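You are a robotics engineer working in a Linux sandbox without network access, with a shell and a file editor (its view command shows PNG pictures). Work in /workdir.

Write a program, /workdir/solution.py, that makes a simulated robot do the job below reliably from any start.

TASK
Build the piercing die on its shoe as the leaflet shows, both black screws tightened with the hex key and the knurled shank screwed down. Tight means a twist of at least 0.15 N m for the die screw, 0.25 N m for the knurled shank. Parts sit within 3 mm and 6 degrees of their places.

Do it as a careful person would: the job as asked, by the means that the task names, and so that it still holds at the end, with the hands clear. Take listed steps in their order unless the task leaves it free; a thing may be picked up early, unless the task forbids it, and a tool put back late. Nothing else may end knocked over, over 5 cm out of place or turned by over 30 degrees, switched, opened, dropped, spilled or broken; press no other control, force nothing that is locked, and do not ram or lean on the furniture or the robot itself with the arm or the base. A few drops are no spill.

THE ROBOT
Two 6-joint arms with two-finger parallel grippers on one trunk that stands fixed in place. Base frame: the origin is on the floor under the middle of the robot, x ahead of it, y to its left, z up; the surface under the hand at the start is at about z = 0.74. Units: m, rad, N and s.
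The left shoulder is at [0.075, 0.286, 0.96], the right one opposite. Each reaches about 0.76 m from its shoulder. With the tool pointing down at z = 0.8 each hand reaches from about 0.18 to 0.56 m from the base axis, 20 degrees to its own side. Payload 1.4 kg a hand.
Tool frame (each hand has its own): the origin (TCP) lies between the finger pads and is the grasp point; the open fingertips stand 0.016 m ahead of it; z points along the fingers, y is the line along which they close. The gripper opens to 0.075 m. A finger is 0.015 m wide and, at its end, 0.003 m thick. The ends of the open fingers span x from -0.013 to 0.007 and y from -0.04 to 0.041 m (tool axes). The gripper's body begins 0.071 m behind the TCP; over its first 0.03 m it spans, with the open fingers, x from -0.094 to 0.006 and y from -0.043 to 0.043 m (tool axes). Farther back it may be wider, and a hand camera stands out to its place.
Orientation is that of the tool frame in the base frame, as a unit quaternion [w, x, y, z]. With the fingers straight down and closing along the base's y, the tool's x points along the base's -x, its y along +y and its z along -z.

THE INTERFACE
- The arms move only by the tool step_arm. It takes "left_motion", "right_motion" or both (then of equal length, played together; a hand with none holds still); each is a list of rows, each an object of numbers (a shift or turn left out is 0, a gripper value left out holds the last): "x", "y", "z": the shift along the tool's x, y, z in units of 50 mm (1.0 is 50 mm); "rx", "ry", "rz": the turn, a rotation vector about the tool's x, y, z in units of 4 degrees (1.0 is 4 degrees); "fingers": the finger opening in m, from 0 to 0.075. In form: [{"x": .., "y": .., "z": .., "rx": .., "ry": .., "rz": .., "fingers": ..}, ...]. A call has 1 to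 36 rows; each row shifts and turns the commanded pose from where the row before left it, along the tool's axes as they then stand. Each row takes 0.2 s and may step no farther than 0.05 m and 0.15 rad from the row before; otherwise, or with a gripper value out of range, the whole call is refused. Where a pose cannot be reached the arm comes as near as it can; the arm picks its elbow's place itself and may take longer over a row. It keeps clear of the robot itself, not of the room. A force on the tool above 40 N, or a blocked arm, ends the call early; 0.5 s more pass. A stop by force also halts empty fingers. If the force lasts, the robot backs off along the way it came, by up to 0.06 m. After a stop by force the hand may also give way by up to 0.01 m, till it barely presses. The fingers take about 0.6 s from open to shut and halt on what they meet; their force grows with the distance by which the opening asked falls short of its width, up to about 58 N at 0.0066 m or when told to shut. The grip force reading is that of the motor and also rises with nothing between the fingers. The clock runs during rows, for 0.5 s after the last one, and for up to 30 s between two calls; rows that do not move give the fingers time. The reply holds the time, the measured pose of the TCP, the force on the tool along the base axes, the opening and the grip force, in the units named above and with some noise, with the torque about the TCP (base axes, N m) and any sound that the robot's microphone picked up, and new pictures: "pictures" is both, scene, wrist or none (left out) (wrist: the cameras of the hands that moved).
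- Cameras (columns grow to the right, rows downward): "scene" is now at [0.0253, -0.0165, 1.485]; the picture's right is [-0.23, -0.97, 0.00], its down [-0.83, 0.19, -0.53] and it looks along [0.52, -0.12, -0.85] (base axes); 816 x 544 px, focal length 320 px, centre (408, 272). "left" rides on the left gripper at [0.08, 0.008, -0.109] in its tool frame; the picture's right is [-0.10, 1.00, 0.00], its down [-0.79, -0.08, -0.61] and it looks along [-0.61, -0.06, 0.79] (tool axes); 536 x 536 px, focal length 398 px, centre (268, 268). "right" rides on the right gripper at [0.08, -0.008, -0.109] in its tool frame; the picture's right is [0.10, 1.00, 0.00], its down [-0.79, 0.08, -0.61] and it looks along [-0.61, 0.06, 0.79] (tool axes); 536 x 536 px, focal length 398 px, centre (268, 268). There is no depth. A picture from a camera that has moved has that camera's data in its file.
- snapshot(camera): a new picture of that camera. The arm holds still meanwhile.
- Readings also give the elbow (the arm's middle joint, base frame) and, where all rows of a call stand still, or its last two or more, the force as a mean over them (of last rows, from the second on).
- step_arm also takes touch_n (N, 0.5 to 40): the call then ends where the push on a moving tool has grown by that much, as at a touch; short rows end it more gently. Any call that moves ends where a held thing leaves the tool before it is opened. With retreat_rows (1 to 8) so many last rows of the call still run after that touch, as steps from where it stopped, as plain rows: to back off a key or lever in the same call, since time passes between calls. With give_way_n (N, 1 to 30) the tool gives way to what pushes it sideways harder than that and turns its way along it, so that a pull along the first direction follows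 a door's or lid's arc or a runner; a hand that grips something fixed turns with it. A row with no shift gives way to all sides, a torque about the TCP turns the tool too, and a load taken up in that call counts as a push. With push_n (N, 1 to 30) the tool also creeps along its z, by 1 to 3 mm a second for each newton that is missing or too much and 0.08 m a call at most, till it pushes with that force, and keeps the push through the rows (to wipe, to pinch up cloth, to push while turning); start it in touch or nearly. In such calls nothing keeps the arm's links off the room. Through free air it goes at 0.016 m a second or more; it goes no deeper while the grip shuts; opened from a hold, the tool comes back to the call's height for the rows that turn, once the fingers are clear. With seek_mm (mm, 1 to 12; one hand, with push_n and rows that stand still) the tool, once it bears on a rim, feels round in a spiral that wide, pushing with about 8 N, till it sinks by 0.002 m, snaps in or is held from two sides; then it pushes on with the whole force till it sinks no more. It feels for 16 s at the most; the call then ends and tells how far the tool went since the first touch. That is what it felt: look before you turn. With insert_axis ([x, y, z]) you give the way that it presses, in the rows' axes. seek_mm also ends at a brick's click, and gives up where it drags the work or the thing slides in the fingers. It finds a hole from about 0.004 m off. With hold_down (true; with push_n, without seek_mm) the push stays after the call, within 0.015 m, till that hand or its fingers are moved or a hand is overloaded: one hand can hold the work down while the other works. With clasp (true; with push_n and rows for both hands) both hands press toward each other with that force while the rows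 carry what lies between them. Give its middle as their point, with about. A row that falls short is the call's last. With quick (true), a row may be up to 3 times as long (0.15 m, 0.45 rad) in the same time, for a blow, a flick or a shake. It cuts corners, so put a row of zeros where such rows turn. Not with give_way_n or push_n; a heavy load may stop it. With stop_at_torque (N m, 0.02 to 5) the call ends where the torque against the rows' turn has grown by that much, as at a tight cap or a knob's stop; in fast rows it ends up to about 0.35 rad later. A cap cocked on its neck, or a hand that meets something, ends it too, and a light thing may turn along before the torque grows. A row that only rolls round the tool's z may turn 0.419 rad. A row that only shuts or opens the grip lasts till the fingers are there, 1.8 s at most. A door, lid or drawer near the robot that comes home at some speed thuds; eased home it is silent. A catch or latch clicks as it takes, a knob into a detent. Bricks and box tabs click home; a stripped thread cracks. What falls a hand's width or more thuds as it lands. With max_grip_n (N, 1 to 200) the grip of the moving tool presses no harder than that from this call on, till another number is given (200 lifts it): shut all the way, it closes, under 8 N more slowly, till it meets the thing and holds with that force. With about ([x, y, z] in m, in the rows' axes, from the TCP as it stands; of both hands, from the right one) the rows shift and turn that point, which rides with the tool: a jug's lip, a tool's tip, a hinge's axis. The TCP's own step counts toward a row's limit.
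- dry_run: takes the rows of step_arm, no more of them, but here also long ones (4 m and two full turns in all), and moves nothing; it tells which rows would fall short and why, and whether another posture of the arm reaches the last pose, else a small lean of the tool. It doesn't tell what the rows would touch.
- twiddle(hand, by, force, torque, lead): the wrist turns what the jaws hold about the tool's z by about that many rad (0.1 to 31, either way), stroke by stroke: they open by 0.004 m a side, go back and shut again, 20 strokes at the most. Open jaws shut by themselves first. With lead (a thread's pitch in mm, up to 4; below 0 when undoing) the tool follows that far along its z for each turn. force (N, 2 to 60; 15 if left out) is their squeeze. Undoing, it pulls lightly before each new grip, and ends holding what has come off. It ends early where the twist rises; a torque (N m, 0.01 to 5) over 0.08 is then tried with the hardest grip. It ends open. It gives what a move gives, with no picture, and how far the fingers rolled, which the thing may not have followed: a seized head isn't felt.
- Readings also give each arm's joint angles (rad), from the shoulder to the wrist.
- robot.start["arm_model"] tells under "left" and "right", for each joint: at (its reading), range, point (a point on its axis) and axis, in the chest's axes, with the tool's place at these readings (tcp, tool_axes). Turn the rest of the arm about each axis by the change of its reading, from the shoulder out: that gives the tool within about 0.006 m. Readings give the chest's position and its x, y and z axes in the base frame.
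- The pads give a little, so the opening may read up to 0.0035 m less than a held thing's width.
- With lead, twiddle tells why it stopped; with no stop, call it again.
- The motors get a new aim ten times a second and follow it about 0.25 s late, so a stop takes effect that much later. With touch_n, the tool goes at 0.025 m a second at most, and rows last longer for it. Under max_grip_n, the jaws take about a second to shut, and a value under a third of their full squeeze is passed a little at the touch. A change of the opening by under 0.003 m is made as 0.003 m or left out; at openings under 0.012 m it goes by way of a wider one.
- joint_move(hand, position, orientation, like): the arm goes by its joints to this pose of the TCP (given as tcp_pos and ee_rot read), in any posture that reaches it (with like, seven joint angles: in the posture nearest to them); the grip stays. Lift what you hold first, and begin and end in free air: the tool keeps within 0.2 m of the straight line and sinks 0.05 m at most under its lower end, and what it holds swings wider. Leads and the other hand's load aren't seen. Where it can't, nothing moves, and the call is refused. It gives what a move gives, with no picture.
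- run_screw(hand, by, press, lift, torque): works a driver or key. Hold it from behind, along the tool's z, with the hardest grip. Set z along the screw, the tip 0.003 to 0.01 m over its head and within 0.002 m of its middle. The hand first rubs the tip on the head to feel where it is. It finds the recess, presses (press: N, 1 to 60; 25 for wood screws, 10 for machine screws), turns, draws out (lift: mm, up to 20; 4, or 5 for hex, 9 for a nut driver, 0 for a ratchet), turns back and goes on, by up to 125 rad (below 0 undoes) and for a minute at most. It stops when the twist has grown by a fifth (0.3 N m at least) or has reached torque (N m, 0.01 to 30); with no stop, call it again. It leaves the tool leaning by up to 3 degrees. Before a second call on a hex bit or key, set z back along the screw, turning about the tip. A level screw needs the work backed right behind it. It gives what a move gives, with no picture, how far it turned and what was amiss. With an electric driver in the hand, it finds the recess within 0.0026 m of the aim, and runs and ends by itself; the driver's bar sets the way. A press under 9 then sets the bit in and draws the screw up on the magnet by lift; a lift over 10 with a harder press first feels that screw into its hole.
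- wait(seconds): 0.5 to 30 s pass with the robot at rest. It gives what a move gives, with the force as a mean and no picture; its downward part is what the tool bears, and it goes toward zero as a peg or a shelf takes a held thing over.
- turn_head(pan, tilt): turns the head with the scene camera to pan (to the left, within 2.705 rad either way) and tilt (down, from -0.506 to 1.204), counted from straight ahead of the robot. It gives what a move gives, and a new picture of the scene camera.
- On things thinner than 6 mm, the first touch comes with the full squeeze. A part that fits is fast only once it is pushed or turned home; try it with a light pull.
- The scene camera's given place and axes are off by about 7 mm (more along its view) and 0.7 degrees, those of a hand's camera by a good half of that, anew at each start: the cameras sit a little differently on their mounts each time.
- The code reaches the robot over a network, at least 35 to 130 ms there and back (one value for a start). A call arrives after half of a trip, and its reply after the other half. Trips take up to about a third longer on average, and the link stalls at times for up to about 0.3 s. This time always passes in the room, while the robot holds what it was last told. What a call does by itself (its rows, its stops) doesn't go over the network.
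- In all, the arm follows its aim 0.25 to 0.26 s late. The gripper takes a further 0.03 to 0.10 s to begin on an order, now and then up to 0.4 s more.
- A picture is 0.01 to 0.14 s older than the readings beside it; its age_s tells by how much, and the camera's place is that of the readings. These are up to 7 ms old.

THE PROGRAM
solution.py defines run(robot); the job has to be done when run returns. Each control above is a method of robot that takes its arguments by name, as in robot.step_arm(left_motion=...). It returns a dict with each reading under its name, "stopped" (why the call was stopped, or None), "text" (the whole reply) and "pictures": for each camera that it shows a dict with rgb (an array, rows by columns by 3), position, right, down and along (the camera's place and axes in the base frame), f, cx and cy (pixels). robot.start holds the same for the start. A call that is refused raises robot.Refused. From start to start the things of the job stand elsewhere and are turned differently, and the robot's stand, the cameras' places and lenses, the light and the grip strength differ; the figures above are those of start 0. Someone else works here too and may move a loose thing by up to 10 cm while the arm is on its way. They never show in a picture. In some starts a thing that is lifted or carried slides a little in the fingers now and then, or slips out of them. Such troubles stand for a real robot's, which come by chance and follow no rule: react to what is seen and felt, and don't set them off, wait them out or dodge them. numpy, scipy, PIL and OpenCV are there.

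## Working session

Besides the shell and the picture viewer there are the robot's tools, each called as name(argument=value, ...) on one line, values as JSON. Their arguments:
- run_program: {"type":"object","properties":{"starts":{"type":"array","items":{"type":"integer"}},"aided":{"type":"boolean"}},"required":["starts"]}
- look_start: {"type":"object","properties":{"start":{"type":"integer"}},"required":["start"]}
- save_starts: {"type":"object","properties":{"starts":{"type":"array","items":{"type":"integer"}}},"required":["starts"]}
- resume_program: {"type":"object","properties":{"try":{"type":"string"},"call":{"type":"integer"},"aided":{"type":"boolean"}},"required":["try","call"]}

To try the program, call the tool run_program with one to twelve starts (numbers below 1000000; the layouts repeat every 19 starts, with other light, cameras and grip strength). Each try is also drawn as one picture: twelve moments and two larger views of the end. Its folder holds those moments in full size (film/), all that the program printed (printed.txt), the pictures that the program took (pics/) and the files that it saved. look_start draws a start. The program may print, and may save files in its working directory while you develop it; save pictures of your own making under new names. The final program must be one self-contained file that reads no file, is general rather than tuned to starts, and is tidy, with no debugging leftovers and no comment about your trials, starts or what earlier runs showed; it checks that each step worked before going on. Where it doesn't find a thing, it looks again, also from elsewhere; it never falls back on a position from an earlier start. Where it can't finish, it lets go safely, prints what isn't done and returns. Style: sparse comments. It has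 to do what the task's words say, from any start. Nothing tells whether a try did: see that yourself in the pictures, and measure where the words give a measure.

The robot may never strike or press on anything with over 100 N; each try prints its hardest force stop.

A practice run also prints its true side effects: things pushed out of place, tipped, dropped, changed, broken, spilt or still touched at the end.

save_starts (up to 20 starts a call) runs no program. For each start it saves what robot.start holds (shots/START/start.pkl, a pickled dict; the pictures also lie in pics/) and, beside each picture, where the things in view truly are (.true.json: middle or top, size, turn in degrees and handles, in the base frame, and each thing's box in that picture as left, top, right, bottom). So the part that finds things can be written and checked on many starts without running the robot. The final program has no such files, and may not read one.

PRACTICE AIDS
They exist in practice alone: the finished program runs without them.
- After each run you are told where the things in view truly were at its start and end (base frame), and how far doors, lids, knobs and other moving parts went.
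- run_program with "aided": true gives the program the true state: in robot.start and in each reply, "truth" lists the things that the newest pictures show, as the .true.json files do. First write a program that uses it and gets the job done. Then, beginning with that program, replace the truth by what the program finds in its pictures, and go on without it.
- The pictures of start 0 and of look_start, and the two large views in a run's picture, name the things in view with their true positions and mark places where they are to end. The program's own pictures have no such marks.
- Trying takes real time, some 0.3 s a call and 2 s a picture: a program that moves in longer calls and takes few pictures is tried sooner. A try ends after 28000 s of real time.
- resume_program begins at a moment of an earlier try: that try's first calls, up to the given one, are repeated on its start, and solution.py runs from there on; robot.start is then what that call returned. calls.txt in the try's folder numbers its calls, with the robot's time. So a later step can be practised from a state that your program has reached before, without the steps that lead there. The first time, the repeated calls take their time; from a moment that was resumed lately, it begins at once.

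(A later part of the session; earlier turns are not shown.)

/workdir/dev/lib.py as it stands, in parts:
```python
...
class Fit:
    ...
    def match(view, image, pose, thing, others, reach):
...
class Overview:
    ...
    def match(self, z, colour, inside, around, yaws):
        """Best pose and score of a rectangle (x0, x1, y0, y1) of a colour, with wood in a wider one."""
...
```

View /workdir/v/a.png

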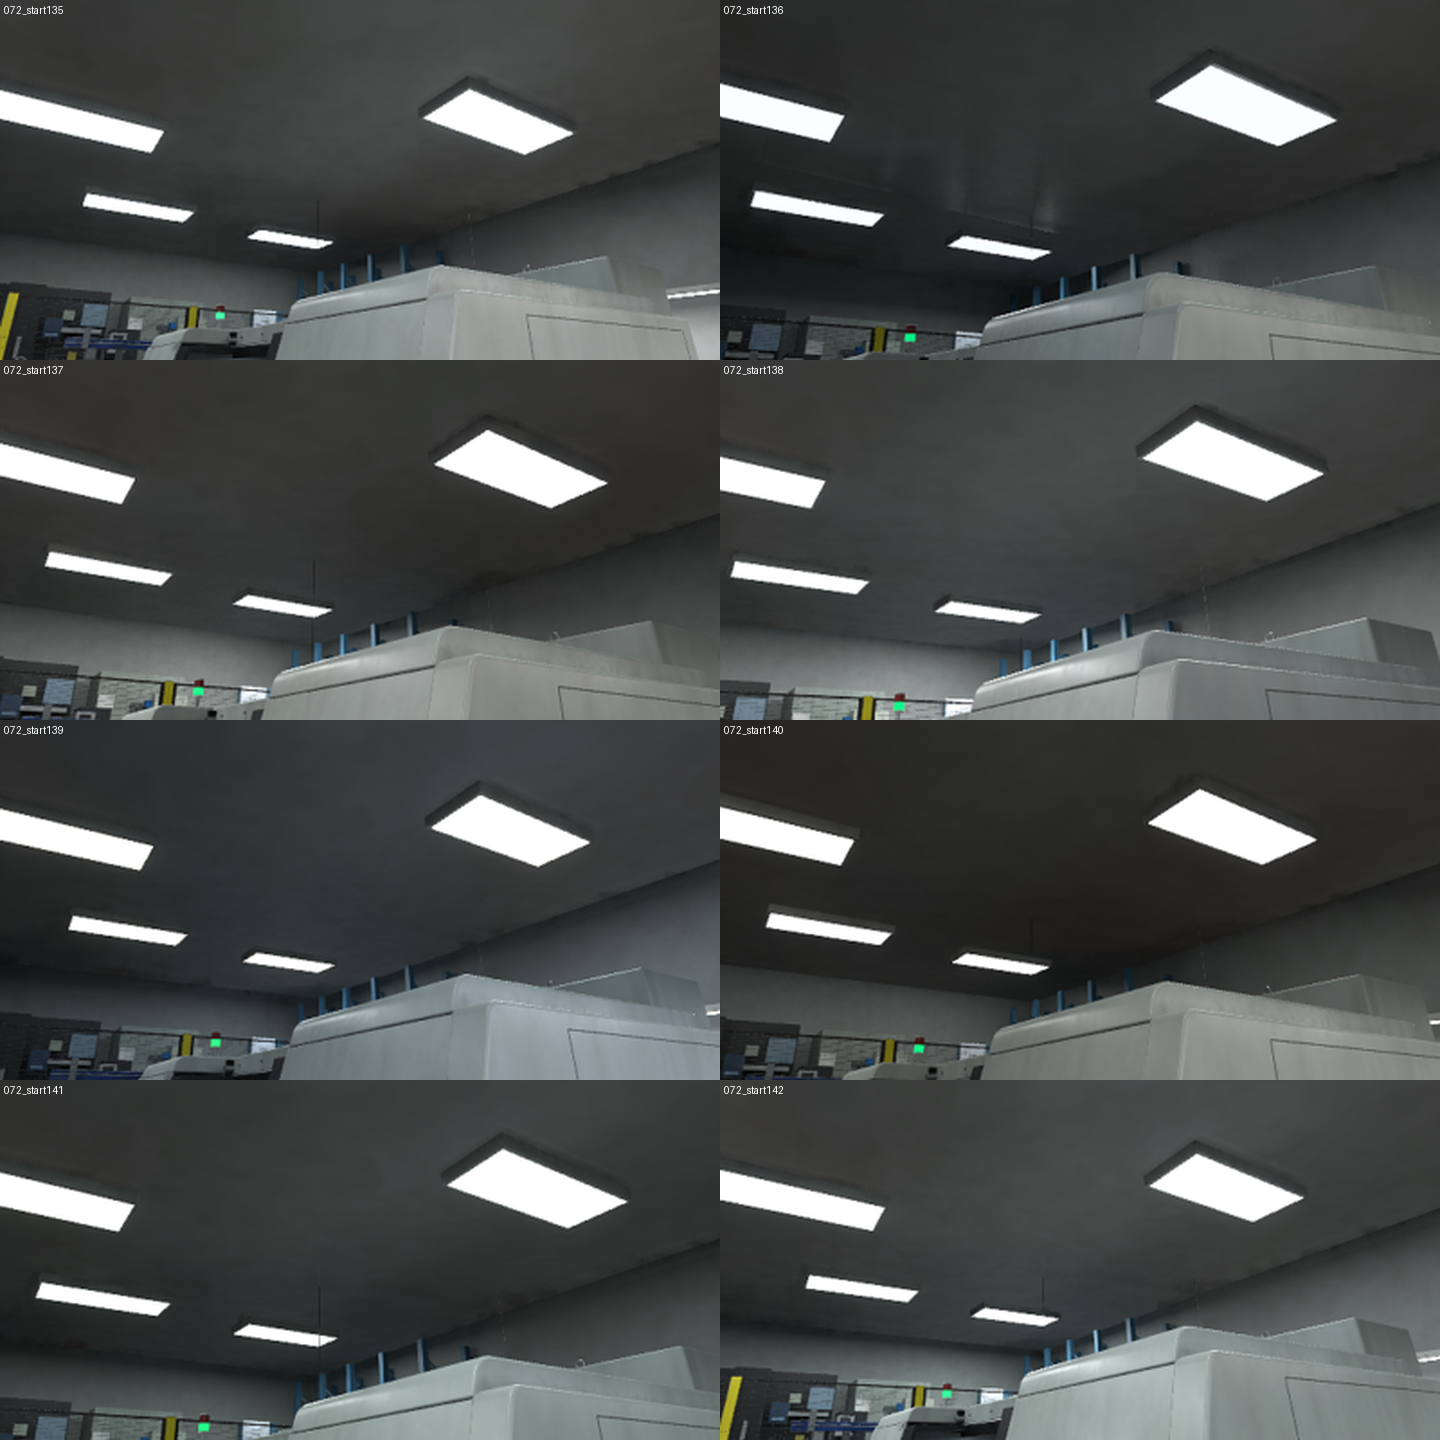

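```bash
cd /workdir; export OMP_NUM_THREADS=1; cat dev/tz4.py; cat dev/tz.py; for r in runs/072*; do echo == $r; grep "inspect" $r/notes.txt | cut -c1-170; done | head -170
```

```text
import glob,re,sys,numpy as np
A=lambda s:np.array([float(x) for x in s.split()])
for f in sorted(glob.glob('/workdir/runs/'+sys.argv[1]+'/notes.txt')):
    print(f);row='';held=''
    for l in open(f):
        if l.startswith('stroke'): break
        if m:=re.match(r'  held \[(.*)\] (\S+)',l): h=A(m[1]);held=f'x{h[0]:.0f} z{h[2]:.0f} t{float(m[2]):.1f}'
        if m:=re.match(r'  head \[.*\] (\S+) \(array\(\[(.*)\]\), (\S+),',l):
            print(row);row=f'{held} yaw{float(m[3]):5.0f} '
        elif l.startswith('  head'): print(row);row=f'{held} yaw    ? '
        if m:=re.match(r'   in \[(.*?)\] \[(.*?)\]',l): a=A(m[1]);row+=f'in({a[0]:.1f},{a[1]:.1f},{a[2]:.1f}|{A(m[2])[2]:.0f}) '
        if m:=re.match(r'   wound (\S+) Tz (\S+) .* F \[(.*?)\]',l): F=A(m[3])[2];T=float(m[2])
        if m:=re.match(r'    seg (\S+) fw (\S+) z (\S+)',l): row+=f'[{float(m[1]):.0f} f{float(m[2]):.0f} z{float(m[3]):.0f} {F:.0f}N{" T%.2f"%T if T>.2 else ""}]'
        if l.startswith(('TROUBLE','  steady')): row+='\n'+l.strip()
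    print(row)
import glob,re,sys
for f in sorted(glob.glob('/workdir/runs/0[56]*/notes.txt')):
    seq=[];out=[]
    for l in open(f):
        if l.startswith('  steady'): 
            if seq: out.append(''.join(seq))
            seq=[]
        if l.startswith('stroke'):
            if seq: out.append(''.join(seq))
            seq=['S:']
        m=re.match(r'   wound (\S+) Tz (\S+)',l)
        if m:
            tz=float(m[2]); seq.append('T' if tz>(0.55 if seq[:1]==['S:'] else 0.45) else 't' if tz>0.25 else '.')
    if seq: out.append(''.join(seq))
    if out: print(f.split('/')[-2],*out)
== runs/072_start135
  inspect pin 0.5 54 [-0.01 -0.08 -1.32] 0.02 [0.5, 0.27, 0.31, 0.26, 0.24, 0.26] (array([16.72,  1.14, -0.5 ]), 77.0, 0)
  inspect pin 0.48 56 [-0.25  0.08 -0.74] 0.0 [0.48, 0.45, 0.32, 0.28, 0.31, 0.3] (array([17.06,  0.88, -0.5 ]), -67.0, 0)
  inspect block 0.81 370 [-0.28  0.06  0.1 ] -0.15 [0.81, 0.63, 0.25, 0.14, 0.22] (array([16.89,  1.01,  0.  ]), 90.0, 0)
  inspect button 0.64 156 [-0.3   0.03  0.39] -0.15 [0.64, 0.55, 0.23, 0.13, 0.14] (array([16.8 ,  1.51,  0.5 ]), 67.0, 1)
  inspect button 0.7 182 [-0.46 -0.11  0.5 ] 0.07 [0.7, 0.43, 0.29, 0.27, 0.25] (array([15.98,  0.51,  0.5 ]), -38.0, 0)
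  inspect screw 0.8 104 [0.45 0.09 0.29] 0.08 [0.8, 0.3, 0.3, 0.27, 0.37] (array([17.06,  1.14,  0.  ]), 131.0, 0)
  inspect screw 0.75 108 [0.2  0.02 0.1 ] -0.03 [0.75, 0.6, 0.53, 0.54, 0.42] (array([16.72,  0.88,  0.  ]), -28.0, 0)
  inspect pillar 0.77 162 [ 0.14  0.09 -0.91] -0.04 [0.77, 0.68, 0.64, 0.64, 0.62, 0.58] (array([16.47,  1.01, -0.5 ]), -60.0, 0)
  inspect pillar 0.8 157 [ 0.16  0.06 -0.36] 0.13 [0.8, 0.71, 0.65, 0.68, 0.64, 0.6] (array([17.31,  1.01, -0.5 ]), -95.0, 0)
  inspect spring 0.87 135 [ 0.13 -0.32  0.81] 0.08 [0.87, 0.78, 0.73, 0.65, 0.51, 0.49] (array([16.47,  1.01,  0.  ]), -152.0, 0)
  inspect spring 0.77 146 [ 0.16 -0.4   1.37] -0.27 [0.77, 0.76, 0.6, 0.49, 0.43, 0.44] (array([18.31,  1.01,  0.  ]), -20.0, 0)
  inspect plate 0.85 363 [-0.46 -0.04  0.61] 0.11 [0.85, 0.85, 0.26, 0.24, 0.23, 0.24] (array([16.89,  1.01,  0.  ]), -90.0, 0)
  inspect bush 0.66 170 [ 0.09 -0.22  0.61] -0.03 [0.66, 0.66, 0.35, 0.31, 0.26, 0.19] (array([16.47,  1.01,  0.5 ]), -90.0, 0)
  inspect bush 0.72 171 [-0.26 -0.44  1.24] 0.09 [0.72, 0.73, 0.36, 0.38, 0.22, 0.25] (array([17.31,  1.01,  0.5 ]), 154.0, 0)
  inspect punch 0.82 85 [ 0.06 -0.05  0.6 ] -0.02 [0.82, 0.89, 0.28, 0.26, 0.17, 0.17] (array([17.23,  1.55,  0.5 ]), 33.0, 0)
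  inspect punch 0.78 88 [-0.09 -0.18  1.06] -0.02 [0.78, 0.73, 0.25, 0.22, 0.2, 0.31] (array([17.46,  0.55,  0.5 ]), -168.0, 0)
  inspect shank 0.8 365 [ 0.09 -0.08  0.16] 0.3 [0.8, 0.39, 0.45, 0.29] 
  inspect shank 0.73 153 [ 0.39  0.16 -1.01] -0.2 [0.73, 0.69, 0.36, 0.32, 0.27] 
== runs/072_start136
  inspect pin 0.65 49 [ 0.1  -0.01 -0.2 ] -0.02 [0.65, 0.44, 0.38, 0.34, 0.34, 0.27] (array([-3.32, -4.28, -0.5 ]), 124.0, 0)
  inspect pin 0.54 61 [ 0.19  0.12 -0.23] -0.01 [0.54, 0.34, 0.33, 0.33, 0.29, 0.26] (array([-2.81, -4.68, -0.5 ]), -169.0, 0)
  inspect block 0.8 379 [ 0.18 -0.57  0.14] 0.0 [0.8, 0.65, 0.29, 0.24, 0.15] (array([-3.06, -5.48,  0.  ]), 90.0, 0)
  inspect button 0.59 147 [ 0.29 -0.38  0.18] -0.03 [0.59, 0.49, 0.52, 0.3, 0.31] (array([-3.2 , -4.98,  0.5 ]), -81.0, 0)
  inspect button 0.6 141 [ 0.01 -0.28  0.62] 0.03 [0.6, 0.35, 0.4, 0.32, 0.29] (array([-2.92, -4.98,  0.5 ]), -144.0, 0)
  inspect screw 0.72 78 [0.03 0.2  0.18] 0.14 [0.72, 0.71, 0.63, 0.34, 0.31] (array([-2.81, -4.28,  0.  ]), -160.0, 0)
  inspect screw 0.69 97 [-0.21  0.27  0.19] -0.02 [0.69, 0.37, 0.33, 0.32, 0.26] (array([-3.32, -4.68,  0.  ]), 168.0, 0)
  inspect pillar 0.79 177 [ 0.08  0.22 -0.72] -0.01 [0.79, 0.66, 0.68, 0.62, 0.64, 0.59] (array([-3.71, -4.48, -0.5 ]), -74.0, 0)
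  inspect pillar 0.79 165 [ 0.13  0.   -0.83] -0.04 [0.79, 0.69, 0.68, 0.68, 0.66, 0.61] (array([-2.42, -4.48, -0.5 ]), -90.0, 0)
  inspect spring 0.75 129 [-0.05  0.72  0.44] -0.05 [0.75, 0.77, 0.7, 0.61, 0.48, 0.48] (array([-3.71, -3.48,  0.  ]), -7.0, 0)
  inspect spring 0.77 136 [-0.34  0.73  0.93] -0.13 [0.77, 0.75, 0.69, 0.73, 0.5, 0.5] (array([-2.42, -3.48,  0.  ]), -122.0, 0)
  inspect plate 0.86 362 [-0.1  -0.15  0.68] -0.19 [0.86, 0.86, 0.23, 0.26, 0.25, 0.19] (array([-3.06, -4.48,  0.  ]), -90.0, 0)
  inspect bush 0.86 168 [-0.03  0.43  0.6 ] -0.1 [0.86, 0.82, 0.32, 0.32, 0.22, 0.22] (array([-3.71, -3.48,  0.5 ]), 80.0, 0)
  inspect bush 0.71 235 [-0.13  0.17  1.42] 0.05 [0.71, 0.42, 0.36, 0.34, 0.29, 0.2] (array([-2.42, -4.48,  0.5 ]), -8.0, 0)
  inspect punch 0.81 85 [-0.06  0.16  0.62] -0.04 [0.81, 0.78, 0.34, 0.2, 0.19, 0.21] (array([-3.06, -3.83,  0.5 ]), 106.0, 0)
  inspect punch 0.85 86 [-0.02  0.11  0.7 ] -0.04 [0.85, 0.43, 0.32, 0.26, 0.27, 0.26] (array([-2.87, -3.83,  0.5 ]), 167.0, 0)
  inspect shank 0.73 213 [0.04 0.22 0.02] -0.02 [0.73, 0.71, 0.39, 0.41] 
  inspect shank 0.74 150 [ 0.26 -0.02 -0.49] -0.4 [0.74, 0.75, 0.44, 0.39, 0.36] 
== runs/072_start137
  inspect pin 0.52 60 [ 0.14 -0.15 -0.47] -0.0 [0.52, 0.49, 0.33, 0.32, 0.3, 0.29] (array([-3.31, -3.95, -0.5 ]), -176.0, 0)
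  inspect pin 0.51 63 [ 0.13 -0.08 -0.43] 0.03 [0.51, 0.42, 0.38, 0.36, 0.35, 0.35] (array([-2.42, -4.63, -0.5 ]), -51.0, 0)
  inspect block 0.82 409 [ 0.03 -0.03  0.05] -0.04 [0.82, 0.75, 0.3, 0.2, 0.22] (array([-2.87, -4.29,  0.  ]), -90.0, 0)
  inspect button 0.59 147 [ 0.05 -0.06 -0.14] -0.06 [0.59, 0.54, 0.27, 0.28, 0.27] (array([-3.11, -4.79,  0.5 ]), -81.0, 0)
  inspect button 0.62 158 [-0.12  0.07  0.17] -0.1 [0.62, 0.25, 0.41, 0.26, 0.3] (array([-2.63, -3.79,  0.5 ]), 129.0, 0)
  inspect screw 0.79 81 [ 0.02 -0.02  0.8 ] -0.0 [0.79, 0.68, 0.75, 0.34, 0.31] (array([-2.43, -3.94,  0.  ]), 152.0, 0)
  inspect screw 0.74 80 [-0.06  0.03  0.32] 0.01 [0.74, 0.38, 0.34, 0.31, 0.34] (array([-3.3 , -4.64,  0.  ]), 133.0, 0)
  inspect pillar 0.81 251 [ 0.18  0.17 -0.77] -0.06 [0.81, 0.75, 0.74, 0.73, 0.73, 0.73] (array([-3.97, -4.3 , -0.5 ]), -164.0, 0)
  inspect pillar 0.77 176 [ 0.27 -0.31 -1.04] -0.05 [0.77, 0.66, 0.67, 0.65, 0.62, 0.6] (array([-1.76, -4.28, -0.5 ]), -91.0, 0)
  inspect spring 0.78 139 [ 0.24 -0.03  0.44] -0.27 [0.78, 0.72, 0.59, 0.58, 0.54, 0.54] (array([-3.97, -4.3 ,  0.  ]), 95.0, 0)
  inspect spring 0.64 111 [ 0.1  -0.01 -0.19] 0.21 [0.64, 0.63, 0.48, 0.48, 0.47, 0.44] (array([-0.76, -4.28,  0.  ]), -172.0, 0)
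  inspect plate 0.84 361 [-0.35  0.23  0.31] -0.03 [0.84, 0.58, 0.33, 0.27, 0.29, 0.26] (array([-2.87, -4.29,  0.  ]), 90.0, 0)
  inspect bush 0.76 173 [0.13 0.46 1.96] 0.23 [0.76, 0.75, 0.69, 0.29, 0.25, 0.21] (array([-3.97, -4.3 ,  0.5 ]), 122.0, 0)
  inspect bush 0.62 253 [-0.2  -0.18  1.27] 0.15 [0.62, 0.38, 0.32, 0.28, 0.24, 0.25] (array([-0.76, -3.28,  0.5 ]), 173.0, 0)
  inspect punch 0.88 92 [ 0.04 -0.05  0.26] -0.05 [0.88, 0.85, 0.28, 0.11, 0.09, 0.16] (array([-2.75, -4.02,  0.5 ]), 179.0, 0)
  inspect punch 0.83 92 [-0.12  0.37  0.63] 0.01 [0.83, 0.33, 0.34, 0.3, 0.31, 0.33] (array([-1.28, -4.02,  0.5 ]), 165.0, 0)
  inspect shank 0.79 351 [-0.04  0.07 -0.08] 0.55 [0.79, 0.63, 0.48, 0.29] 
  inspect shank 0.7 165 [ 0.24 -0.45 -0.68] -0.22 [0.7, 0.77, 0.37, 0.42, 0.28] 
== runs/072_start138
  inspect pin 0.52 54 [ 0.12 -0.05 -1.11] 0.03 [0.52, 0.46, 0.19, 0.19, 0.25, 0.2] (array([ 0.87, -5.2 , -0.5 ]), -124.0, 0)
  inspect pin 0.51 55 [-0.15 -0.22 -1.12] -0.0 [0.51, 0.56, 0.36, 0.32, 0.28, 0.26] (array([ 1.45, -5.65, -0.5 ]), 68.0, 0)
  inspect block 0.69 388 [-0.37  0.25  0.71] 0.51 [0.69, 0.57, 0.21, 0.21, 0.12] (array([ 1.16, -5.43,  0.  ]), 90.0, 0)
  inspect button 0.54 147 [ 0.04 -0.06  1.04] 0.03 [0.54, 0.54, 0.33, 0.25, 0.28] (array([ 1.  , -4.93,  0.5 ]), -140.0, 0)
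  inspect button 0.71 199 [-0.26  0.22  0.56] 0.05 [0.71, 0.52, 0.45, 0.28, 0.25] (array([ 1.31, -4.93,  0.5 ]), 113.0, 1)
  inspect screw 0.69 67 [-0.17  0.03  0.77] 0.03 [0.69, 0.77, 0.79, 0.3, 0.25] (array([ 1.45, -5.2 ,  0.  ]), 136.0, 0)
  inspect screw 0.74 84 [-0.17  0.04  0.74] 0.03 [0.74, 0.33, 0.36, 0.25, 0.17] (array([ 0.87, -5.65,  0.  ]), 151.0, 0)
  inspect pillar 0.81 172 [-0.05  0.01 -0.98] -0.01 [0.81, 0.7, 0.71, 0.72, 0.7, 0.68] (array([ 0.43, -5.43, -0.5 ]), -75.0, 0)
  inspect pillar 0.67 152 [-0.15  0.16 -0.48] -0.07 [0.67, 0.51, 0.56, 0.52, 0.52, 0.53] (array([ 1.89, -5.42, -0.5 ]), -90.0, 0)
  inspect spring 0.79 121 [-0.11  0.09  1.48] 0.12 [0.79, 0.77, 0.68, 0.52, 0.46, 0.5] (array([-0.57, -5.43,  0.  ]), -102.0, 0)
  inspect spring 0.81 137 [0.38 0.3  0.04] 0.03 [0.81, 0.72, 0.66, 0.63, 0.51, 0.44] (array([ 2.89, -5.42,  0.  ]), -36.0, 0)
  inspect plate 0.79 359 [0.17 0.71 0.55] 0.21 [0.79, 0.79, 0.26, 0.28, 0.26, 0.19] (array([ 1.16, -4.43,  0.  ]), 90.0, 0)
  inspect bush 0.79 161 [-0.16  0.65  1.08] -0.18 [0.79, 0.72, 0.38, 0.32, 0.22, 0.18] (array([ 0.43, -5.43,  0.5 ]), 174.0, 0)
  inspect bush 0.84 167 [-0.26  0.55  1.83] -0.13 [0.84, 0.79, 0.7, 0.36, 0.32, 0.35] (array([ 1.89, -5.42,  0.5 ]), -67.0, 0)
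  inspect punch 0.78 91 [0.11 0.24 0.32] 0.02 [0.78, 0.73, 0.23, 0.17, 0.13, 0.09] (array([ 0.79, -5.64,  0.5 ]), 175.0, 0)
  inspect punch 0.78 80 [0.37 0.14 0.29] 0.04 [0.78, 0.68, 0.28, 0.17, 0.23, 0.2] (array([ 1.2 , -5.64,  0.5 ]), 106.0, 0)
  inspect shank 0.84 398 [ 0.32 -0.03 -0.04] 0.33 [0.84, 0.36, 0.46, 0.3] 
  inspect shank 0.7 150 [ 0.27 -0.02 -0.82] 0.12 [0.7, 0.74, 0.44, 0.43, 0.31] 
== runs/072_start139
  inspect pin 0.54 59 [ 0.08 -0.06 -1.36] 0.04 [0.54, 0.42, 0.33, 0.24, 0.27, 0.26] (array([ 5.2 ,  5.89, -0.5 ]), -15.0, 0)
  inspect pin 0.56 54 [ 0.2  -0.18 -0.44] -0.0 [0.56, 0.33, 0.33, 0.31, 0.35, 0.36] (array([ 4.78,  6.23, -0.5 ]), 23.0, 0)
  inspect block 0.69 392 [-0.08  0.03  0.31] -0.19 [0.69, 0.27, 0.23, 0.19, 0.24] (array([4.99, 6.06, 0.  ]), -90.0, 0)
  inspect button 0.53 154 [-0.22  0.2   0.21] -0.04 [0.53, 0.36, 0.4, 0.2, 0.2] (array([5.11, 5.56, 0.5 ]), -134.0, 0)
  inspect button 0.53 168 [-0.11  0.17  0.82] 0.05 [0.53, 0.37, 0.3, 0.33, 0.32] (array([4.88, 6.56, 0.5 ]), 97.0, 0)
  inspect screw 0.77 77 [-0.18  0.03  1.33] 0.01 [0.77, 0.78, 0.4, 0.32, 0.27] (array([4.78, 5.9 , 0.  ]), 135.0, 0)
  inspect screw 0.59 69 [-0.28  0.01  0.2 ] -0.01 [0.59, 0.34, 0.3, 0.3, 0.29] (array([5.2 , 6.22, 0.  ]), 168.0, 0)
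  inspect pillar 0.74 256 [ 0.09  0.06 -0.62] 0.03 [0.74, 0.66, 0.66, 0.68, 0.66, 0.67] (array([ 5.52,  6.06, -0.5 ]), -180.0, 0)
  inspect pillar 0.64 172 [-0.04 -0.18 -0.06] -0.02 [0.64, 0.63, 0.62, 0.62, 0.59, 0.59] (array([ 4.46,  6.06, -0.5 ]), -75.0, 0)
  inspect spring 0.76 137 [-0.05 -0.26  1.26] -0.23 [0.76, 0.72, 0.48, 0.55, 0.47, 0.45] (array([5.52, 6.06, 0.  ]), -118.0, 0)
  inspect spring 0.64 90 [-0.49 -0.02  0.02] -0.01 [0.64, 0.55, 0.48, 0.41, 0.36, 0.34] (array([3.46, 6.06, 0.  ]), -150.0, 0)
  inspect plate 0.84 336 [-0.09  0.58  0.56] 0.08 [0.84, 0.81, 0.27, 0.28, 0.24, 0.24] (array([4.99, 7.06, 0.  ]), 90.0, 0)
  inspect bush 0.78 162 [ 0.16 -0.2   1.71] -0.01 [0.78, 0.74, 0.29, 0.28, 0.33, 0.32] (array([5.52, 7.06, 0.5 ]), 23.0, 0)
  inspect bush 0.66 174 [-0.22 -0.02  1.51] 0.16 [0.66, 0.64, 0.29, 0.29, 0.15, 0.18] (array([3.46, 6.06, 0.5 ]), 44.0, 0)
  inspect punch 0.71 94 [0.11 0.01 0.64] -0.01 [0.71, 0.6, 0.54, 0.35, 0.28, 0.18] (array([5.17, 5.98, 0.5 ]), -38.0, 0)
  inspect punch 0.73 90 [ 0.01 -0.34  0.52] -0.03 [0.73, 0.26, 0.26, 0.27, 0.13, 0.15] (array([4.98, 5.98, 0.5 ]), -146.0, 0)
  inspect shank 0.72 278 [ 0.6   0.06 -0.23] 0.07 [0.72, 0.42, 0.36, 0.3] 
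  inspect shank 0.68 189 [0.11 0.07 0.1 ] 0.05 [0.68, 0.42, 0.34, 0.25, 0.24] 
== runs/072_start140
  inspect pin 0.64 67 [ 0.09 -0.02 -0.02] 0.01 [0.64, 0.39, 0.3, 0.34, 0.38, 0.34] (array([ 7.71,  6.22, -0.5 ]), -17.0, 0)
  inspect pin 0.66 59 [ 0.06 -0.2  -0.22] -0.03 [0.66, 0.45, 0.46, 0.38, 0.28, 0.33] (array([ 7.15,  6.66, -0.5 ]), -99.0, 0)
  inspect block 0.81 427 [-0.17  0.4  -0.  ] -0.08 [0.81, 0.42, 0.25, 0.18, 0.18] (array([7.43, 6.44, 0.  ]), 90.0, 0)
  inspect button 0.61 155 [-0.11  0.42  0.26] -0.04 [0.61, 0.42, 0.31, 0.22, 0.23] (array([7.58, 6.94, 0.5 ]), -1.0, 0)
  inspect button 0.64 148 [0.04 0.04 0.61] 0.03 [0.64, 0.56, 0.4, 0.25, 0.21] (array([7.28, 6.94, 0.5 ]), 90.0, 0)
  inspect screw 0.65 96 [ 0.16 -0.05  0.47] 0.05 [0.65, 0.54, 0.6, 0.66, 0.45] (array([7.15, 6.22, 0.  ]), 130.0, 0)
  inspect screw 0.76 84 [-0.07 -0.07  0.24] 0.05 [0.76, 0.37, 0.4, 0.3, 0.23] (array([7.71, 6.65, 0.  ]), 166.0, 0)
  inspect pillar 0.8 229 [ 0.06  0.36 -0.81] -0.05 [0.8, 0.67, 0.65, 0.66, 0.63, 0.66] (array([ 8.14,  6.43, -0.5 ]), -165.0, 0)
  inspect pillar 0.75 173 [ 0.09  0.   -0.8 ] -0.05 [0.75, 0.65, 0.61, 0.61, 0.58, 0.54] (array([ 6.72,  6.44, -0.5 ]), -90.0, 0)
  inspect spring 0.78 133 [ 0.24  0.27 -0.38] -0.05 [0.78, 0.73, 0.68, 0.53, 0.48, 0.46] (array([8.14, 7.43, 0.  ]), 62.0, 0)
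  inspect spring 0.75 139 [-0.5  -0.26 -0.76] -0.38 [0.75, 0.75, 0.48, 0.43, 0.44, 0.37] (array([5.72, 6.44, 0.  ]), 110.0, 0)
  inspect plate 0.83 362 [ 0.52 -0.86  0.48] 0.02 [0.83, 0.83, 0.29, 0.29, 0.27, 0.29] (array([8.43, 5.44, 0.  ]), -90.0, 0)
  inspect bush 0.75 163 [ 0.2  -0.04  1.47] -0.03 [0.75, 0.77, 0.73, 0.36, 0.28, 0.24] (array([8.14, 6.43, 0.5 ]), 66.0, 0)
  inspect bush 0.62 170 [ 0.04 -0.13  1.64] 0.13 [0.62, 0.67, 0.25, 0.23, 0.13, 0.11] (array([6.72, 6.44, 0.5 ]), -93.0, 0)
  inspect punch 0.81 81 [-0.03 -0.09  0.62] 0.04 [0.81, 0.82, 0.27, 0.18, 0.1, 0.07] (array([7.06, 6.8 , 0.5 ]), 153.0, 0)
  inspect punch 0.82 89 [-0.07 -0.22  0.62] -0.01 [0.82, 0.66, 0.3, 0.21, 0.2, 0.16] (array([6.77, 6.8 , 0.5 ]), 72.0, 0)
  inspect shank 0.77 234 [ 0.12  0.16 -0.08] -0.03 [0.77, 0.78, 0.41, 0.41] 
  inspect shank 0.69 157 [ 0.21 -0.15 -0.51] 0.29 [0.69, 0.58, 0.3, 0.37, 0.22] 
== runs/072_start141
  inspect pin 0.53 57 [ 0.06 -0.05 -1.23] 0.04 [0.53, 0.6, 0.29, 0.31, 0.27, 0.27] (array([ -4.03, -14.21,  -0.5 ]), 159.0, 0)
  inspect pin 0.54 61 [ 0.1   0.1  -0.28] 0.04 [0.54, 0.29, 0.22, 0.3, 0.24, 0.22] (array([ -1.77, -15.89,  -0.5 ]), 169.0, 0)
  inspect block 0.77 422 [-0.15  0.38 -0.08] -0.03 [0.77, 0.22, 0.27, 0.2, 0.14] (array([ -2.9 , -14.05,   0.  ]), -90.0, 0)
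  inspect button 0.73 147 [-0.04  0.34 -0.41] -0.04 [0.73, 0.48, 0.35, 0.3, 0.37] (array([ -3.5 , -14.56,   0.5 ]), -19.0, 0)
  inspect button 0.59 150 [-0.09  0.18  0.09] -0.09 [0.59, 0.3, 0.38, 0.32, 0.38] (array([ -2.3 , -14.54,   0.5 ]), 84.0, 0)
  inspect screw 0.75 97 [0.01 0.06 0.24] 0.04 [0.75, 0.36, 0.35, 0.26, 0.42] (array([ -1.81, -14.16,   0.  ]), -178.0, 0)
  inspect screw 0.75 84 [0.   0.08 0.34] 0.06 [0.75, 0.35, 0.36, 0.3, 0.25] (array([ -3.98, -15.94,   0.  ]), 150.0, 0)
  inspect pillar 0.73 172 [ 0.06  0.24 -1.38] 0.05 [0.73, 0.69, 0.67, 0.66, 0.67, 0.66] (array([ -5.69, -15.12,  -0.5 ]), -75.0, 0)
  inspect pillar 0.79 166 [ 0.08  0.1  -1.12] -0.12 [0.79, 0.66, 0.65, 0.65, 0.66, 0.58] (array([ -0.11, -14.98,  -0.5 ]), -75.0, 0)
  inspect spring 0.77 107 [-0.03  0.11  0.54] 0.12 [0.77, 0.63, 0.57, 0.54, 0.48, 0.44] (array([ -5.69, -14.12,   0.  ]), 95.0, 0)
  inspect spring 0.79 114 [-0.56 -0.21  0.51] 0.13 [0.79, 0.68, 0.54, 0.52, 0.43, 0.47] (array([ -1.11, -14.98,   0.  ]), 53.0, 0)
  inspect plate 0.83 344 [-0.87  0.24  0.47] -0.03 [0.83, 0.82, 0.33, 0.26, 0.17, 0.22] (array([ -3.9 , -15.05,   0.  ]), -90.0, 0)
  inspect bush 0.74 168 [-0.25 -0.2   2.21] -0.04 [0.74, 0.6, 0.37, 0.35, 0.24, 0.22] (array([ -5.69, -15.12,   0.5 ]), 180.0, 0)
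  inspect bush 0.72 172 [-0.29 -0.15  1.5 ] 0.26 [0.72, 0.5, 0.37, 0.3, 0.23, 0.22] (array([  1.89, -13.98,   0.5 ]), 138.0, 0)
  inspect punch 0.84 74 [-0.03 -0.18  0.23] -0.01 [0.84, 0.75, 0.4, 0.26, 0.23, 0.22] (array([ -1.63, -14.8 ,   0.5 ]), -5.0, 0)
  inspect punch 0.83 88 [ 0.3  -0.08  0.25] -0.03 [0.83, 0.36, 0.21, 0.32, 0.27, 0.28] (array([ -0.43, -14.77,   0.5 ]), -159.0, 0)
  inspect shank 0.71 231 [ 0.1  -0.17 -0.08] -0.03 [0.71, 0.58, 0.47, 0.32] 
  inspect shank 0.74 171 [ 0.14 -0.09 -0.18] -0.23 [0.74, 0.38, 0.44, 0.29, 0.34] 
== runs/072_start142
  inspect pin 0.6 60 [ 0.25 -0.18 -0.09] 0.05 [0.6, 0.5, 0.26, 0.34, 0.31, 0.31] (array([ 3.44, -3.11, -0.5 ]), -68.0, 0)
  inspect pin 0.64 58 [ 0.03  0.11 -0.07] 0.0 [0.64, 0.47, 0.45, 0.32, 0.46, 0.4] (array([ 4.13, -3.64, -0.5 ]), 43.0, 0)
  inspect block 0.83 430 [0.36 0.39 0.01] -0.04 [0.83, 0.26, 0.27, 0.2, 0.12] (array([ 3.78, -3.37,  0.  ]), -90.0, 0)
  inspect button 0.59 159 [0.12 0.33 0.13] -0.08 [0.59, 0.35, 0.33, 0.22, 0.24] (array([ 3.6 , -3.88,  0.5 ]), 130.0, 0)
  inspect button 0.67 165 [ 0.12  0.17 -0.07] 0.01 [0.67, 0.27, 0.37, 0.27, 0.24] (array([ 3.97, -3.87,  0.5 ]), 129.0, 0)
  inspect screw 0.72 97 [-0.06  0.31  0.19] 0.01 [0.72, 0.61, 0.65, 0.56, 0.39] (array([ 4.13, -3.1 ,  0.  ]), -155.0, 0)
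  inspect screw 0.75 67 [-0.21  0.15 -0.19] 0.02 [0.75, 0.28, 0.23, 0.25, 0.34] (array([ 3.44, -3.65,  0.  ]), 167.0, 0)
  inspect pillar 0.8 250 [ 0.14  0.27 -0.27] -0.02 [0.8, 0.74, 0.74, 0.72, 0.69, 0.72] (array([ 2.92, -3.38, -0.5 ]), -179.0, 0)
  inspect pillar 0.82 175 [-0.04  0.14 -0.86] 0.02 [0.82, 0.77, 0.74, 0.69, 0.7, 0.69] (array([ 4.65, -3.37, -0.5 ]), -75.0, 0)
  inspect spring 0.84 125 [-0.37  0.28  0.26] -0.15 [0.84, 0.67, 0.51, 0.51, 0.52, 0.49] (array([ 1.92, -3.38,  0.  ]), -64.0, 0)
  inspect spring 0.73 129 [-0.54 -0.44  0.16] 0.11 [0.73, 0.78, 0.56, 0.6, 0.5, 0.47] (array([ 3.65, -3.37,  0.  ]), 119.0, 0)
  inspect plate 0.83 349 [-0.81  0.11  0.62] 0.09 [0.83, 0.84, 0.32, 0.28, 0.23, 0.32] (array([ 2.78, -3.37,  0.  ]), 90.0, 0)
  inspect bush 0.79 169 [-0.34  0.11  1.89] -0.09 [0.79, 0.78, 0.67, 0.34, 0.21, 0.18] (array([ 2.92, -3.38,  0.5 ]), -55.0, 0)
  inspect bush 0.62 172 [-0.08 -0.19  1.4 ] 0.08 [0.62, 0.61, 0.34, 0.36, 0.25, 0.26] (array([ 4.65, -3.37,  0.5 ]), 161.0, 0)
  inspect punch 0.83 64 [-0.15  0.05  0.45] -0.02 [0.83, 0.7, 0.64, 0.53, 0.27, 0.26] (array([ 4.39, -3.98,  0.5 ]), -114.0, 0)
  inspect punch 0.82 94 [-0.07 -0.    1.01] -0.06 [0.82, 0.34, 0.34, 0.28, 0.29, 0.27] (array([ 4.8 , -2.98,  0.5 ]), 137.0, 0)
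  inspect shank 0.81 190 [ 0.05 -0.04  0.4 ] -0.02 [0.81, 0.61, 0.45, 0.44] 
  inspect shank 0.73 179 [ 0.09 -0.08  0.42] 0.12 [0.73, 0.43, 0.38, 0.39, 0.22] 
```

```bash
cd /workdir; export OMP_NUM_THREADS=1; cat > dev/tz5.py <<'E'
import glob,re,sys,numpy as np
A=lambda s:np.array([float(x) for x in s.split()])
for f in sorted(glob.glob('/workdir/runs/'+sys.argv[1]+'/notes.txt')):
    print(f.split('/')[-2]);row=[];cur=None;shank=False;S=[]
    def flush():
        global cur
        if cur: row.append(f"{cur['z']}/{cur['yaw']}"+(f"T{cur['T']:.2f}" if cur['T']>.25 else ''))
        cur=None
    for l in open(f):
        if l.startswith('key plan'): flush();print('  ',*row);row=[];print('  ',l.strip())
        if l.startswith('stroke'): flush();shank=True
        if l.startswith('  steady'): flush();row.append('\n     |')
        if l.startswith('  head'):
            flush()
            m=re.match(r'  head \[.*\] (\S+) \(array\(\[(.*)\]\), (\S+),',l)
            cur=dict(z=f'{A(m[2])[2]-float(m[1]):.1f}' if m else '?',yaw=f'{float(m[3]):.0f}' if m else '?',T=0)
        if m:=re.match(r'   wound (\S+) Tz (\S+)',l):
            if shank: S.append(f'{float(m[1]):.0f}:{float(m[2]):.2f}')
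            elif cur: cur['T']=max(cur['T'],float(m[2]))
    flush();print('  ',*row);print('   shank',*S)
E
python dev/tz5.py '072*'
```

```text
072_start135
  
   key plan 10.53 right tilt 8.0 0 [126, 126]Traceback (most recent call last):
  File "/workdir/dev/tz5.py", line 16, in <module>
    cur=dict(z=f'{A(m[2])[2]-float(m[1]):.1f}' if m else '?',yaw=f'{float(m[3]):.0f}' if m else '?',T=0)
                  ~^^^^^^
  File "/workdir/dev/tz5.py", line 2, in <lambda>
    A=lambda s:np.array([float(x) for x in s.split()])
                         ~~~~~^^^
ValueError: could not convert string to float: '16.72,'
```

```bash
cd /workdir; export OMP_NUM_THREADS=1; sed -i "s/A=lambda s:np.array(\[float(x) for x in s.split()\])/A=lambda s:np.array([float(x) for x in s.replace(',',' ').split()])/" dev/tz5.py; python dev/tz5.py '072*'
```

```text
072_start135
  
   key plan 10.53 right tilt 8.0 0 [126, 126]
   
     | 0.0/-28 0.0/-106 0.0/133 -1.0/13 -1.0/-107 -1.0/134 -2.0/13 -2.0/-107 -3.0/-163 -3.0/133 -3.0/13 -4.0/-107 -4.0/132 -4.0/13T0.58 -5.0/-53T0.64 
     | 0.0/131 0.0/25 0.0/-40 -1.0/-155 -1.0/85 -1.0/-35 -2.0/-94 -2.0/146 -2.0/26 -3.0/-94 -3.0/146
   key plan 5.45 right tilt 8.0 0 [126]
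   
     | -4.0/26 -4.0/-95 -4.0/146T0.48 -5.0/104T0.71
   shank 168:0.09 167:0.08 168:0.07 167:0.09 167:0.06 167:0.07 167:0.14 167:0.09 147:0.56
072_start136
  
   key plan 11.0 right tilt 16.0 0 [126, 126]
   
     | 0.0/-160 0.0/128 0.0/7 -1.0/-112 -1.0/128 -1.0/8 -2.0/-112 -2.0/-173 -2.0/68 -3.0/-53 -3.0/-172 -4.0/67 -4.0/-53T0.30 -5.0/-170T0.50 -5.0/-179T0.52 
     | 0.0/168 0.0/62 0.0/-58 -1.0/-179 -1.0/61 -2.0/-59 -2.0/-179 -2.0/60 -3.0/1 -3.0/-120 -3.0/121 -4.0/0 -4.0/-120 -4.0/-177T0.50 -5.0/145T0.54
   shank 167:0.12 167:0.06 167:0.06 167:0.05 167:0.07 167:0.08 167:0.07 168:0.08 155:0.58
072_start137
  
   key plan 12.81 right tilt 40.0 12 [126, 126]
   
     | 0.0/133 0.0/54 0.0/-66 -1.0/174 -1.0/54 -1.0/-65 -2.0/175 -2.0/54 -3.0/-64 -3.0/-84 -3.0/175 -4.0/54 -4.0/-66 -4.0/175T0.47 -5.0/118T0.55 
     | 0.0/152 0.0/61 0.0/-59 -1.0/-180 -1.0/60 -2.0/-59 -2.0/-179 -2.0/60 -3.0/-59 -3.0/-179 -4.0/60 -4.0/-59 -4.0/-179T0.47 -5.0/131T0.60
   shank 167:0.10 167:0.11 167:0.07 167:0.02 167:0.05 167:0.06 167:0.03 167:0.07 154:0.62
072_start138
  
   key plan 10.96 right tilt 16.0 0 [126, 126]
   
     | 0.0/136 0.0/67 0.0/0 0.0/-113 0.0/-139 -1.0/127 -1.0/7 -2.0/-113 -2.0/127 -2.0/94 -2.0/7 -3.0/-113 -3.0/127 -4.0/7 -4.0/-113T0.30 -5.0/129T0.51 -5.0/117T0.61 
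     | 0.0/151 0.0/61 0.0/-60 -1.0/180 -1.0/60 -2.0/-61 -2.0/180 -2.0/107 -2.0/56 -3.0/14 -3.0/-24 -3.0/-76 -3.0/-133 -3.0/151 -4.0/61 -4.0/-59 -4.0/180T0.55 -5.0/131T0.50
   shank 167:0.03 167:0.09 167:0.04 167:0.09 167:0.08 167:0.05 167:0.10 167:0.06 154:0.57
072_start139
  
   key plan 14.77 right tilt 48.0 17 [126, 126]
   
     | 0.0/135 0.0/68 0.0/-52 -1.0/-172 -1.0/68 -1.0/-53 -2.0/-172 -2.0/68 -2.0/67 -3.0/-52 -3.0/-172 -4.0/68 -4.0/-52 -4.0/-172 -4.0/-174T0.53 -5.0/113 -5.0/113T0.60 
     | 0.0/168 0.0/62 0.0/-58 -1.0/-178 -1.0/62 -1.0/62 -2.0/-58 -2.0/-178 -2.0/61 -3.0/-58 -3.0/-178 -4.0/62 -4.0/-58 -4.0/-178T0.58 -5.0/147T0.62
   shank 150:0.09 149:0.11 149:0.09 149:0.10 149:0.07 149:0.08 149:0.05 149:0.05 149:0.08 148:0.34 12:0.76
072_start140
  
   key plan 12.48 right tilt 40.0 6 [126, 126]
   
     | 0.0/130 0.0/116 0.0/2 0.0/-118 -1.0/122 -1.0/2 -2.0/-118 -2.0/122 -2.0/2 -3.0/-118 -3.0/122 -4.0/2 -4.0/-118T0.26 -5.0/124T0.49 -5.0/110T0.61 
     | 0.0/166 0.0/57 0.0/-64 -1.0/176 -1.0/57 -2.0/-64 -2.0/177 -2.0/57 -3.0/-64 -3.0/176 -4.0/57 -4.0/-63 -4.0/176T0.61 -5.0/145T0.60
   shank 167:0.07 167:0.08 167:0.07 167:0.06 167:0.09 167:0.08 167:0.10 167:0.13 158:0.70
072_start141
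  
   key plan 13.27 right tilt 40.0 12 [126, 126]
   
     | 0.0/-178 0.0/72 0.0/71 0.0/-49 -1.0/-169 -1.0/71 -2.0/-49 -2.0/-169 -2.0/71 -3.0/-49 -3.0/-169 -4.0/71 -4.0/-49 -4.0/-49 -5.0/-169T0.61 -5.0/160T0.63 
     | 0.0/150 0.0/65 0.0/-55
   key plan 8.22 right tilt 40.0 12 [126]
   
     | -1.0/-175 -1.0/65 -1.0/-55 -2.0/-175 -2.0/65 -2.0/62 -3.0/-55 -3.0/-175 -4.0/65 -4.0/-55 -4.0/-175T0.53
   key plan 8.23 right tilt 40.0 12 [126]
   
     | -5.0/129 -5.0/129T0.61 -5.0/125T0.75
   shank 149:0.10 149:0.08 149:0.07 149:0.09 150:0.08 149:0.05 150:0.11 149:0.07 149:0.13 147:0.65
072_start142
  
   key plan 14.66 right tilt 48.0 17 [126, 126]
   
     | 0.0/167 0.0/61 0.0/-59 -1.0/-179 -1.0/61 -2.0/-59 -2.0/-179 -2.0/61 -3.0/-59 -3.0/-178 -4.0/61 -4.0/-59 -4.0/-179T0.63 -5.0/138T0.58 
     | 0.0/-155 0.0/128 0.0/7 -1.0/-112 -1.0/-176 -1.0/121 -1.0/7 -2.0/-113 -2.0/127 -2.0/125 -3.0/7 -3.0/-113 -4.0/127 -4.0/7 -4.0/-113T0.65 -5.0/179T0.69
   shank 150:0.09 149:0.09 149:0.07 149:0.02 150:0.06 150:0.07 149:0.10 149:0.08 149:0.05 148:0.53 9:0.80
```

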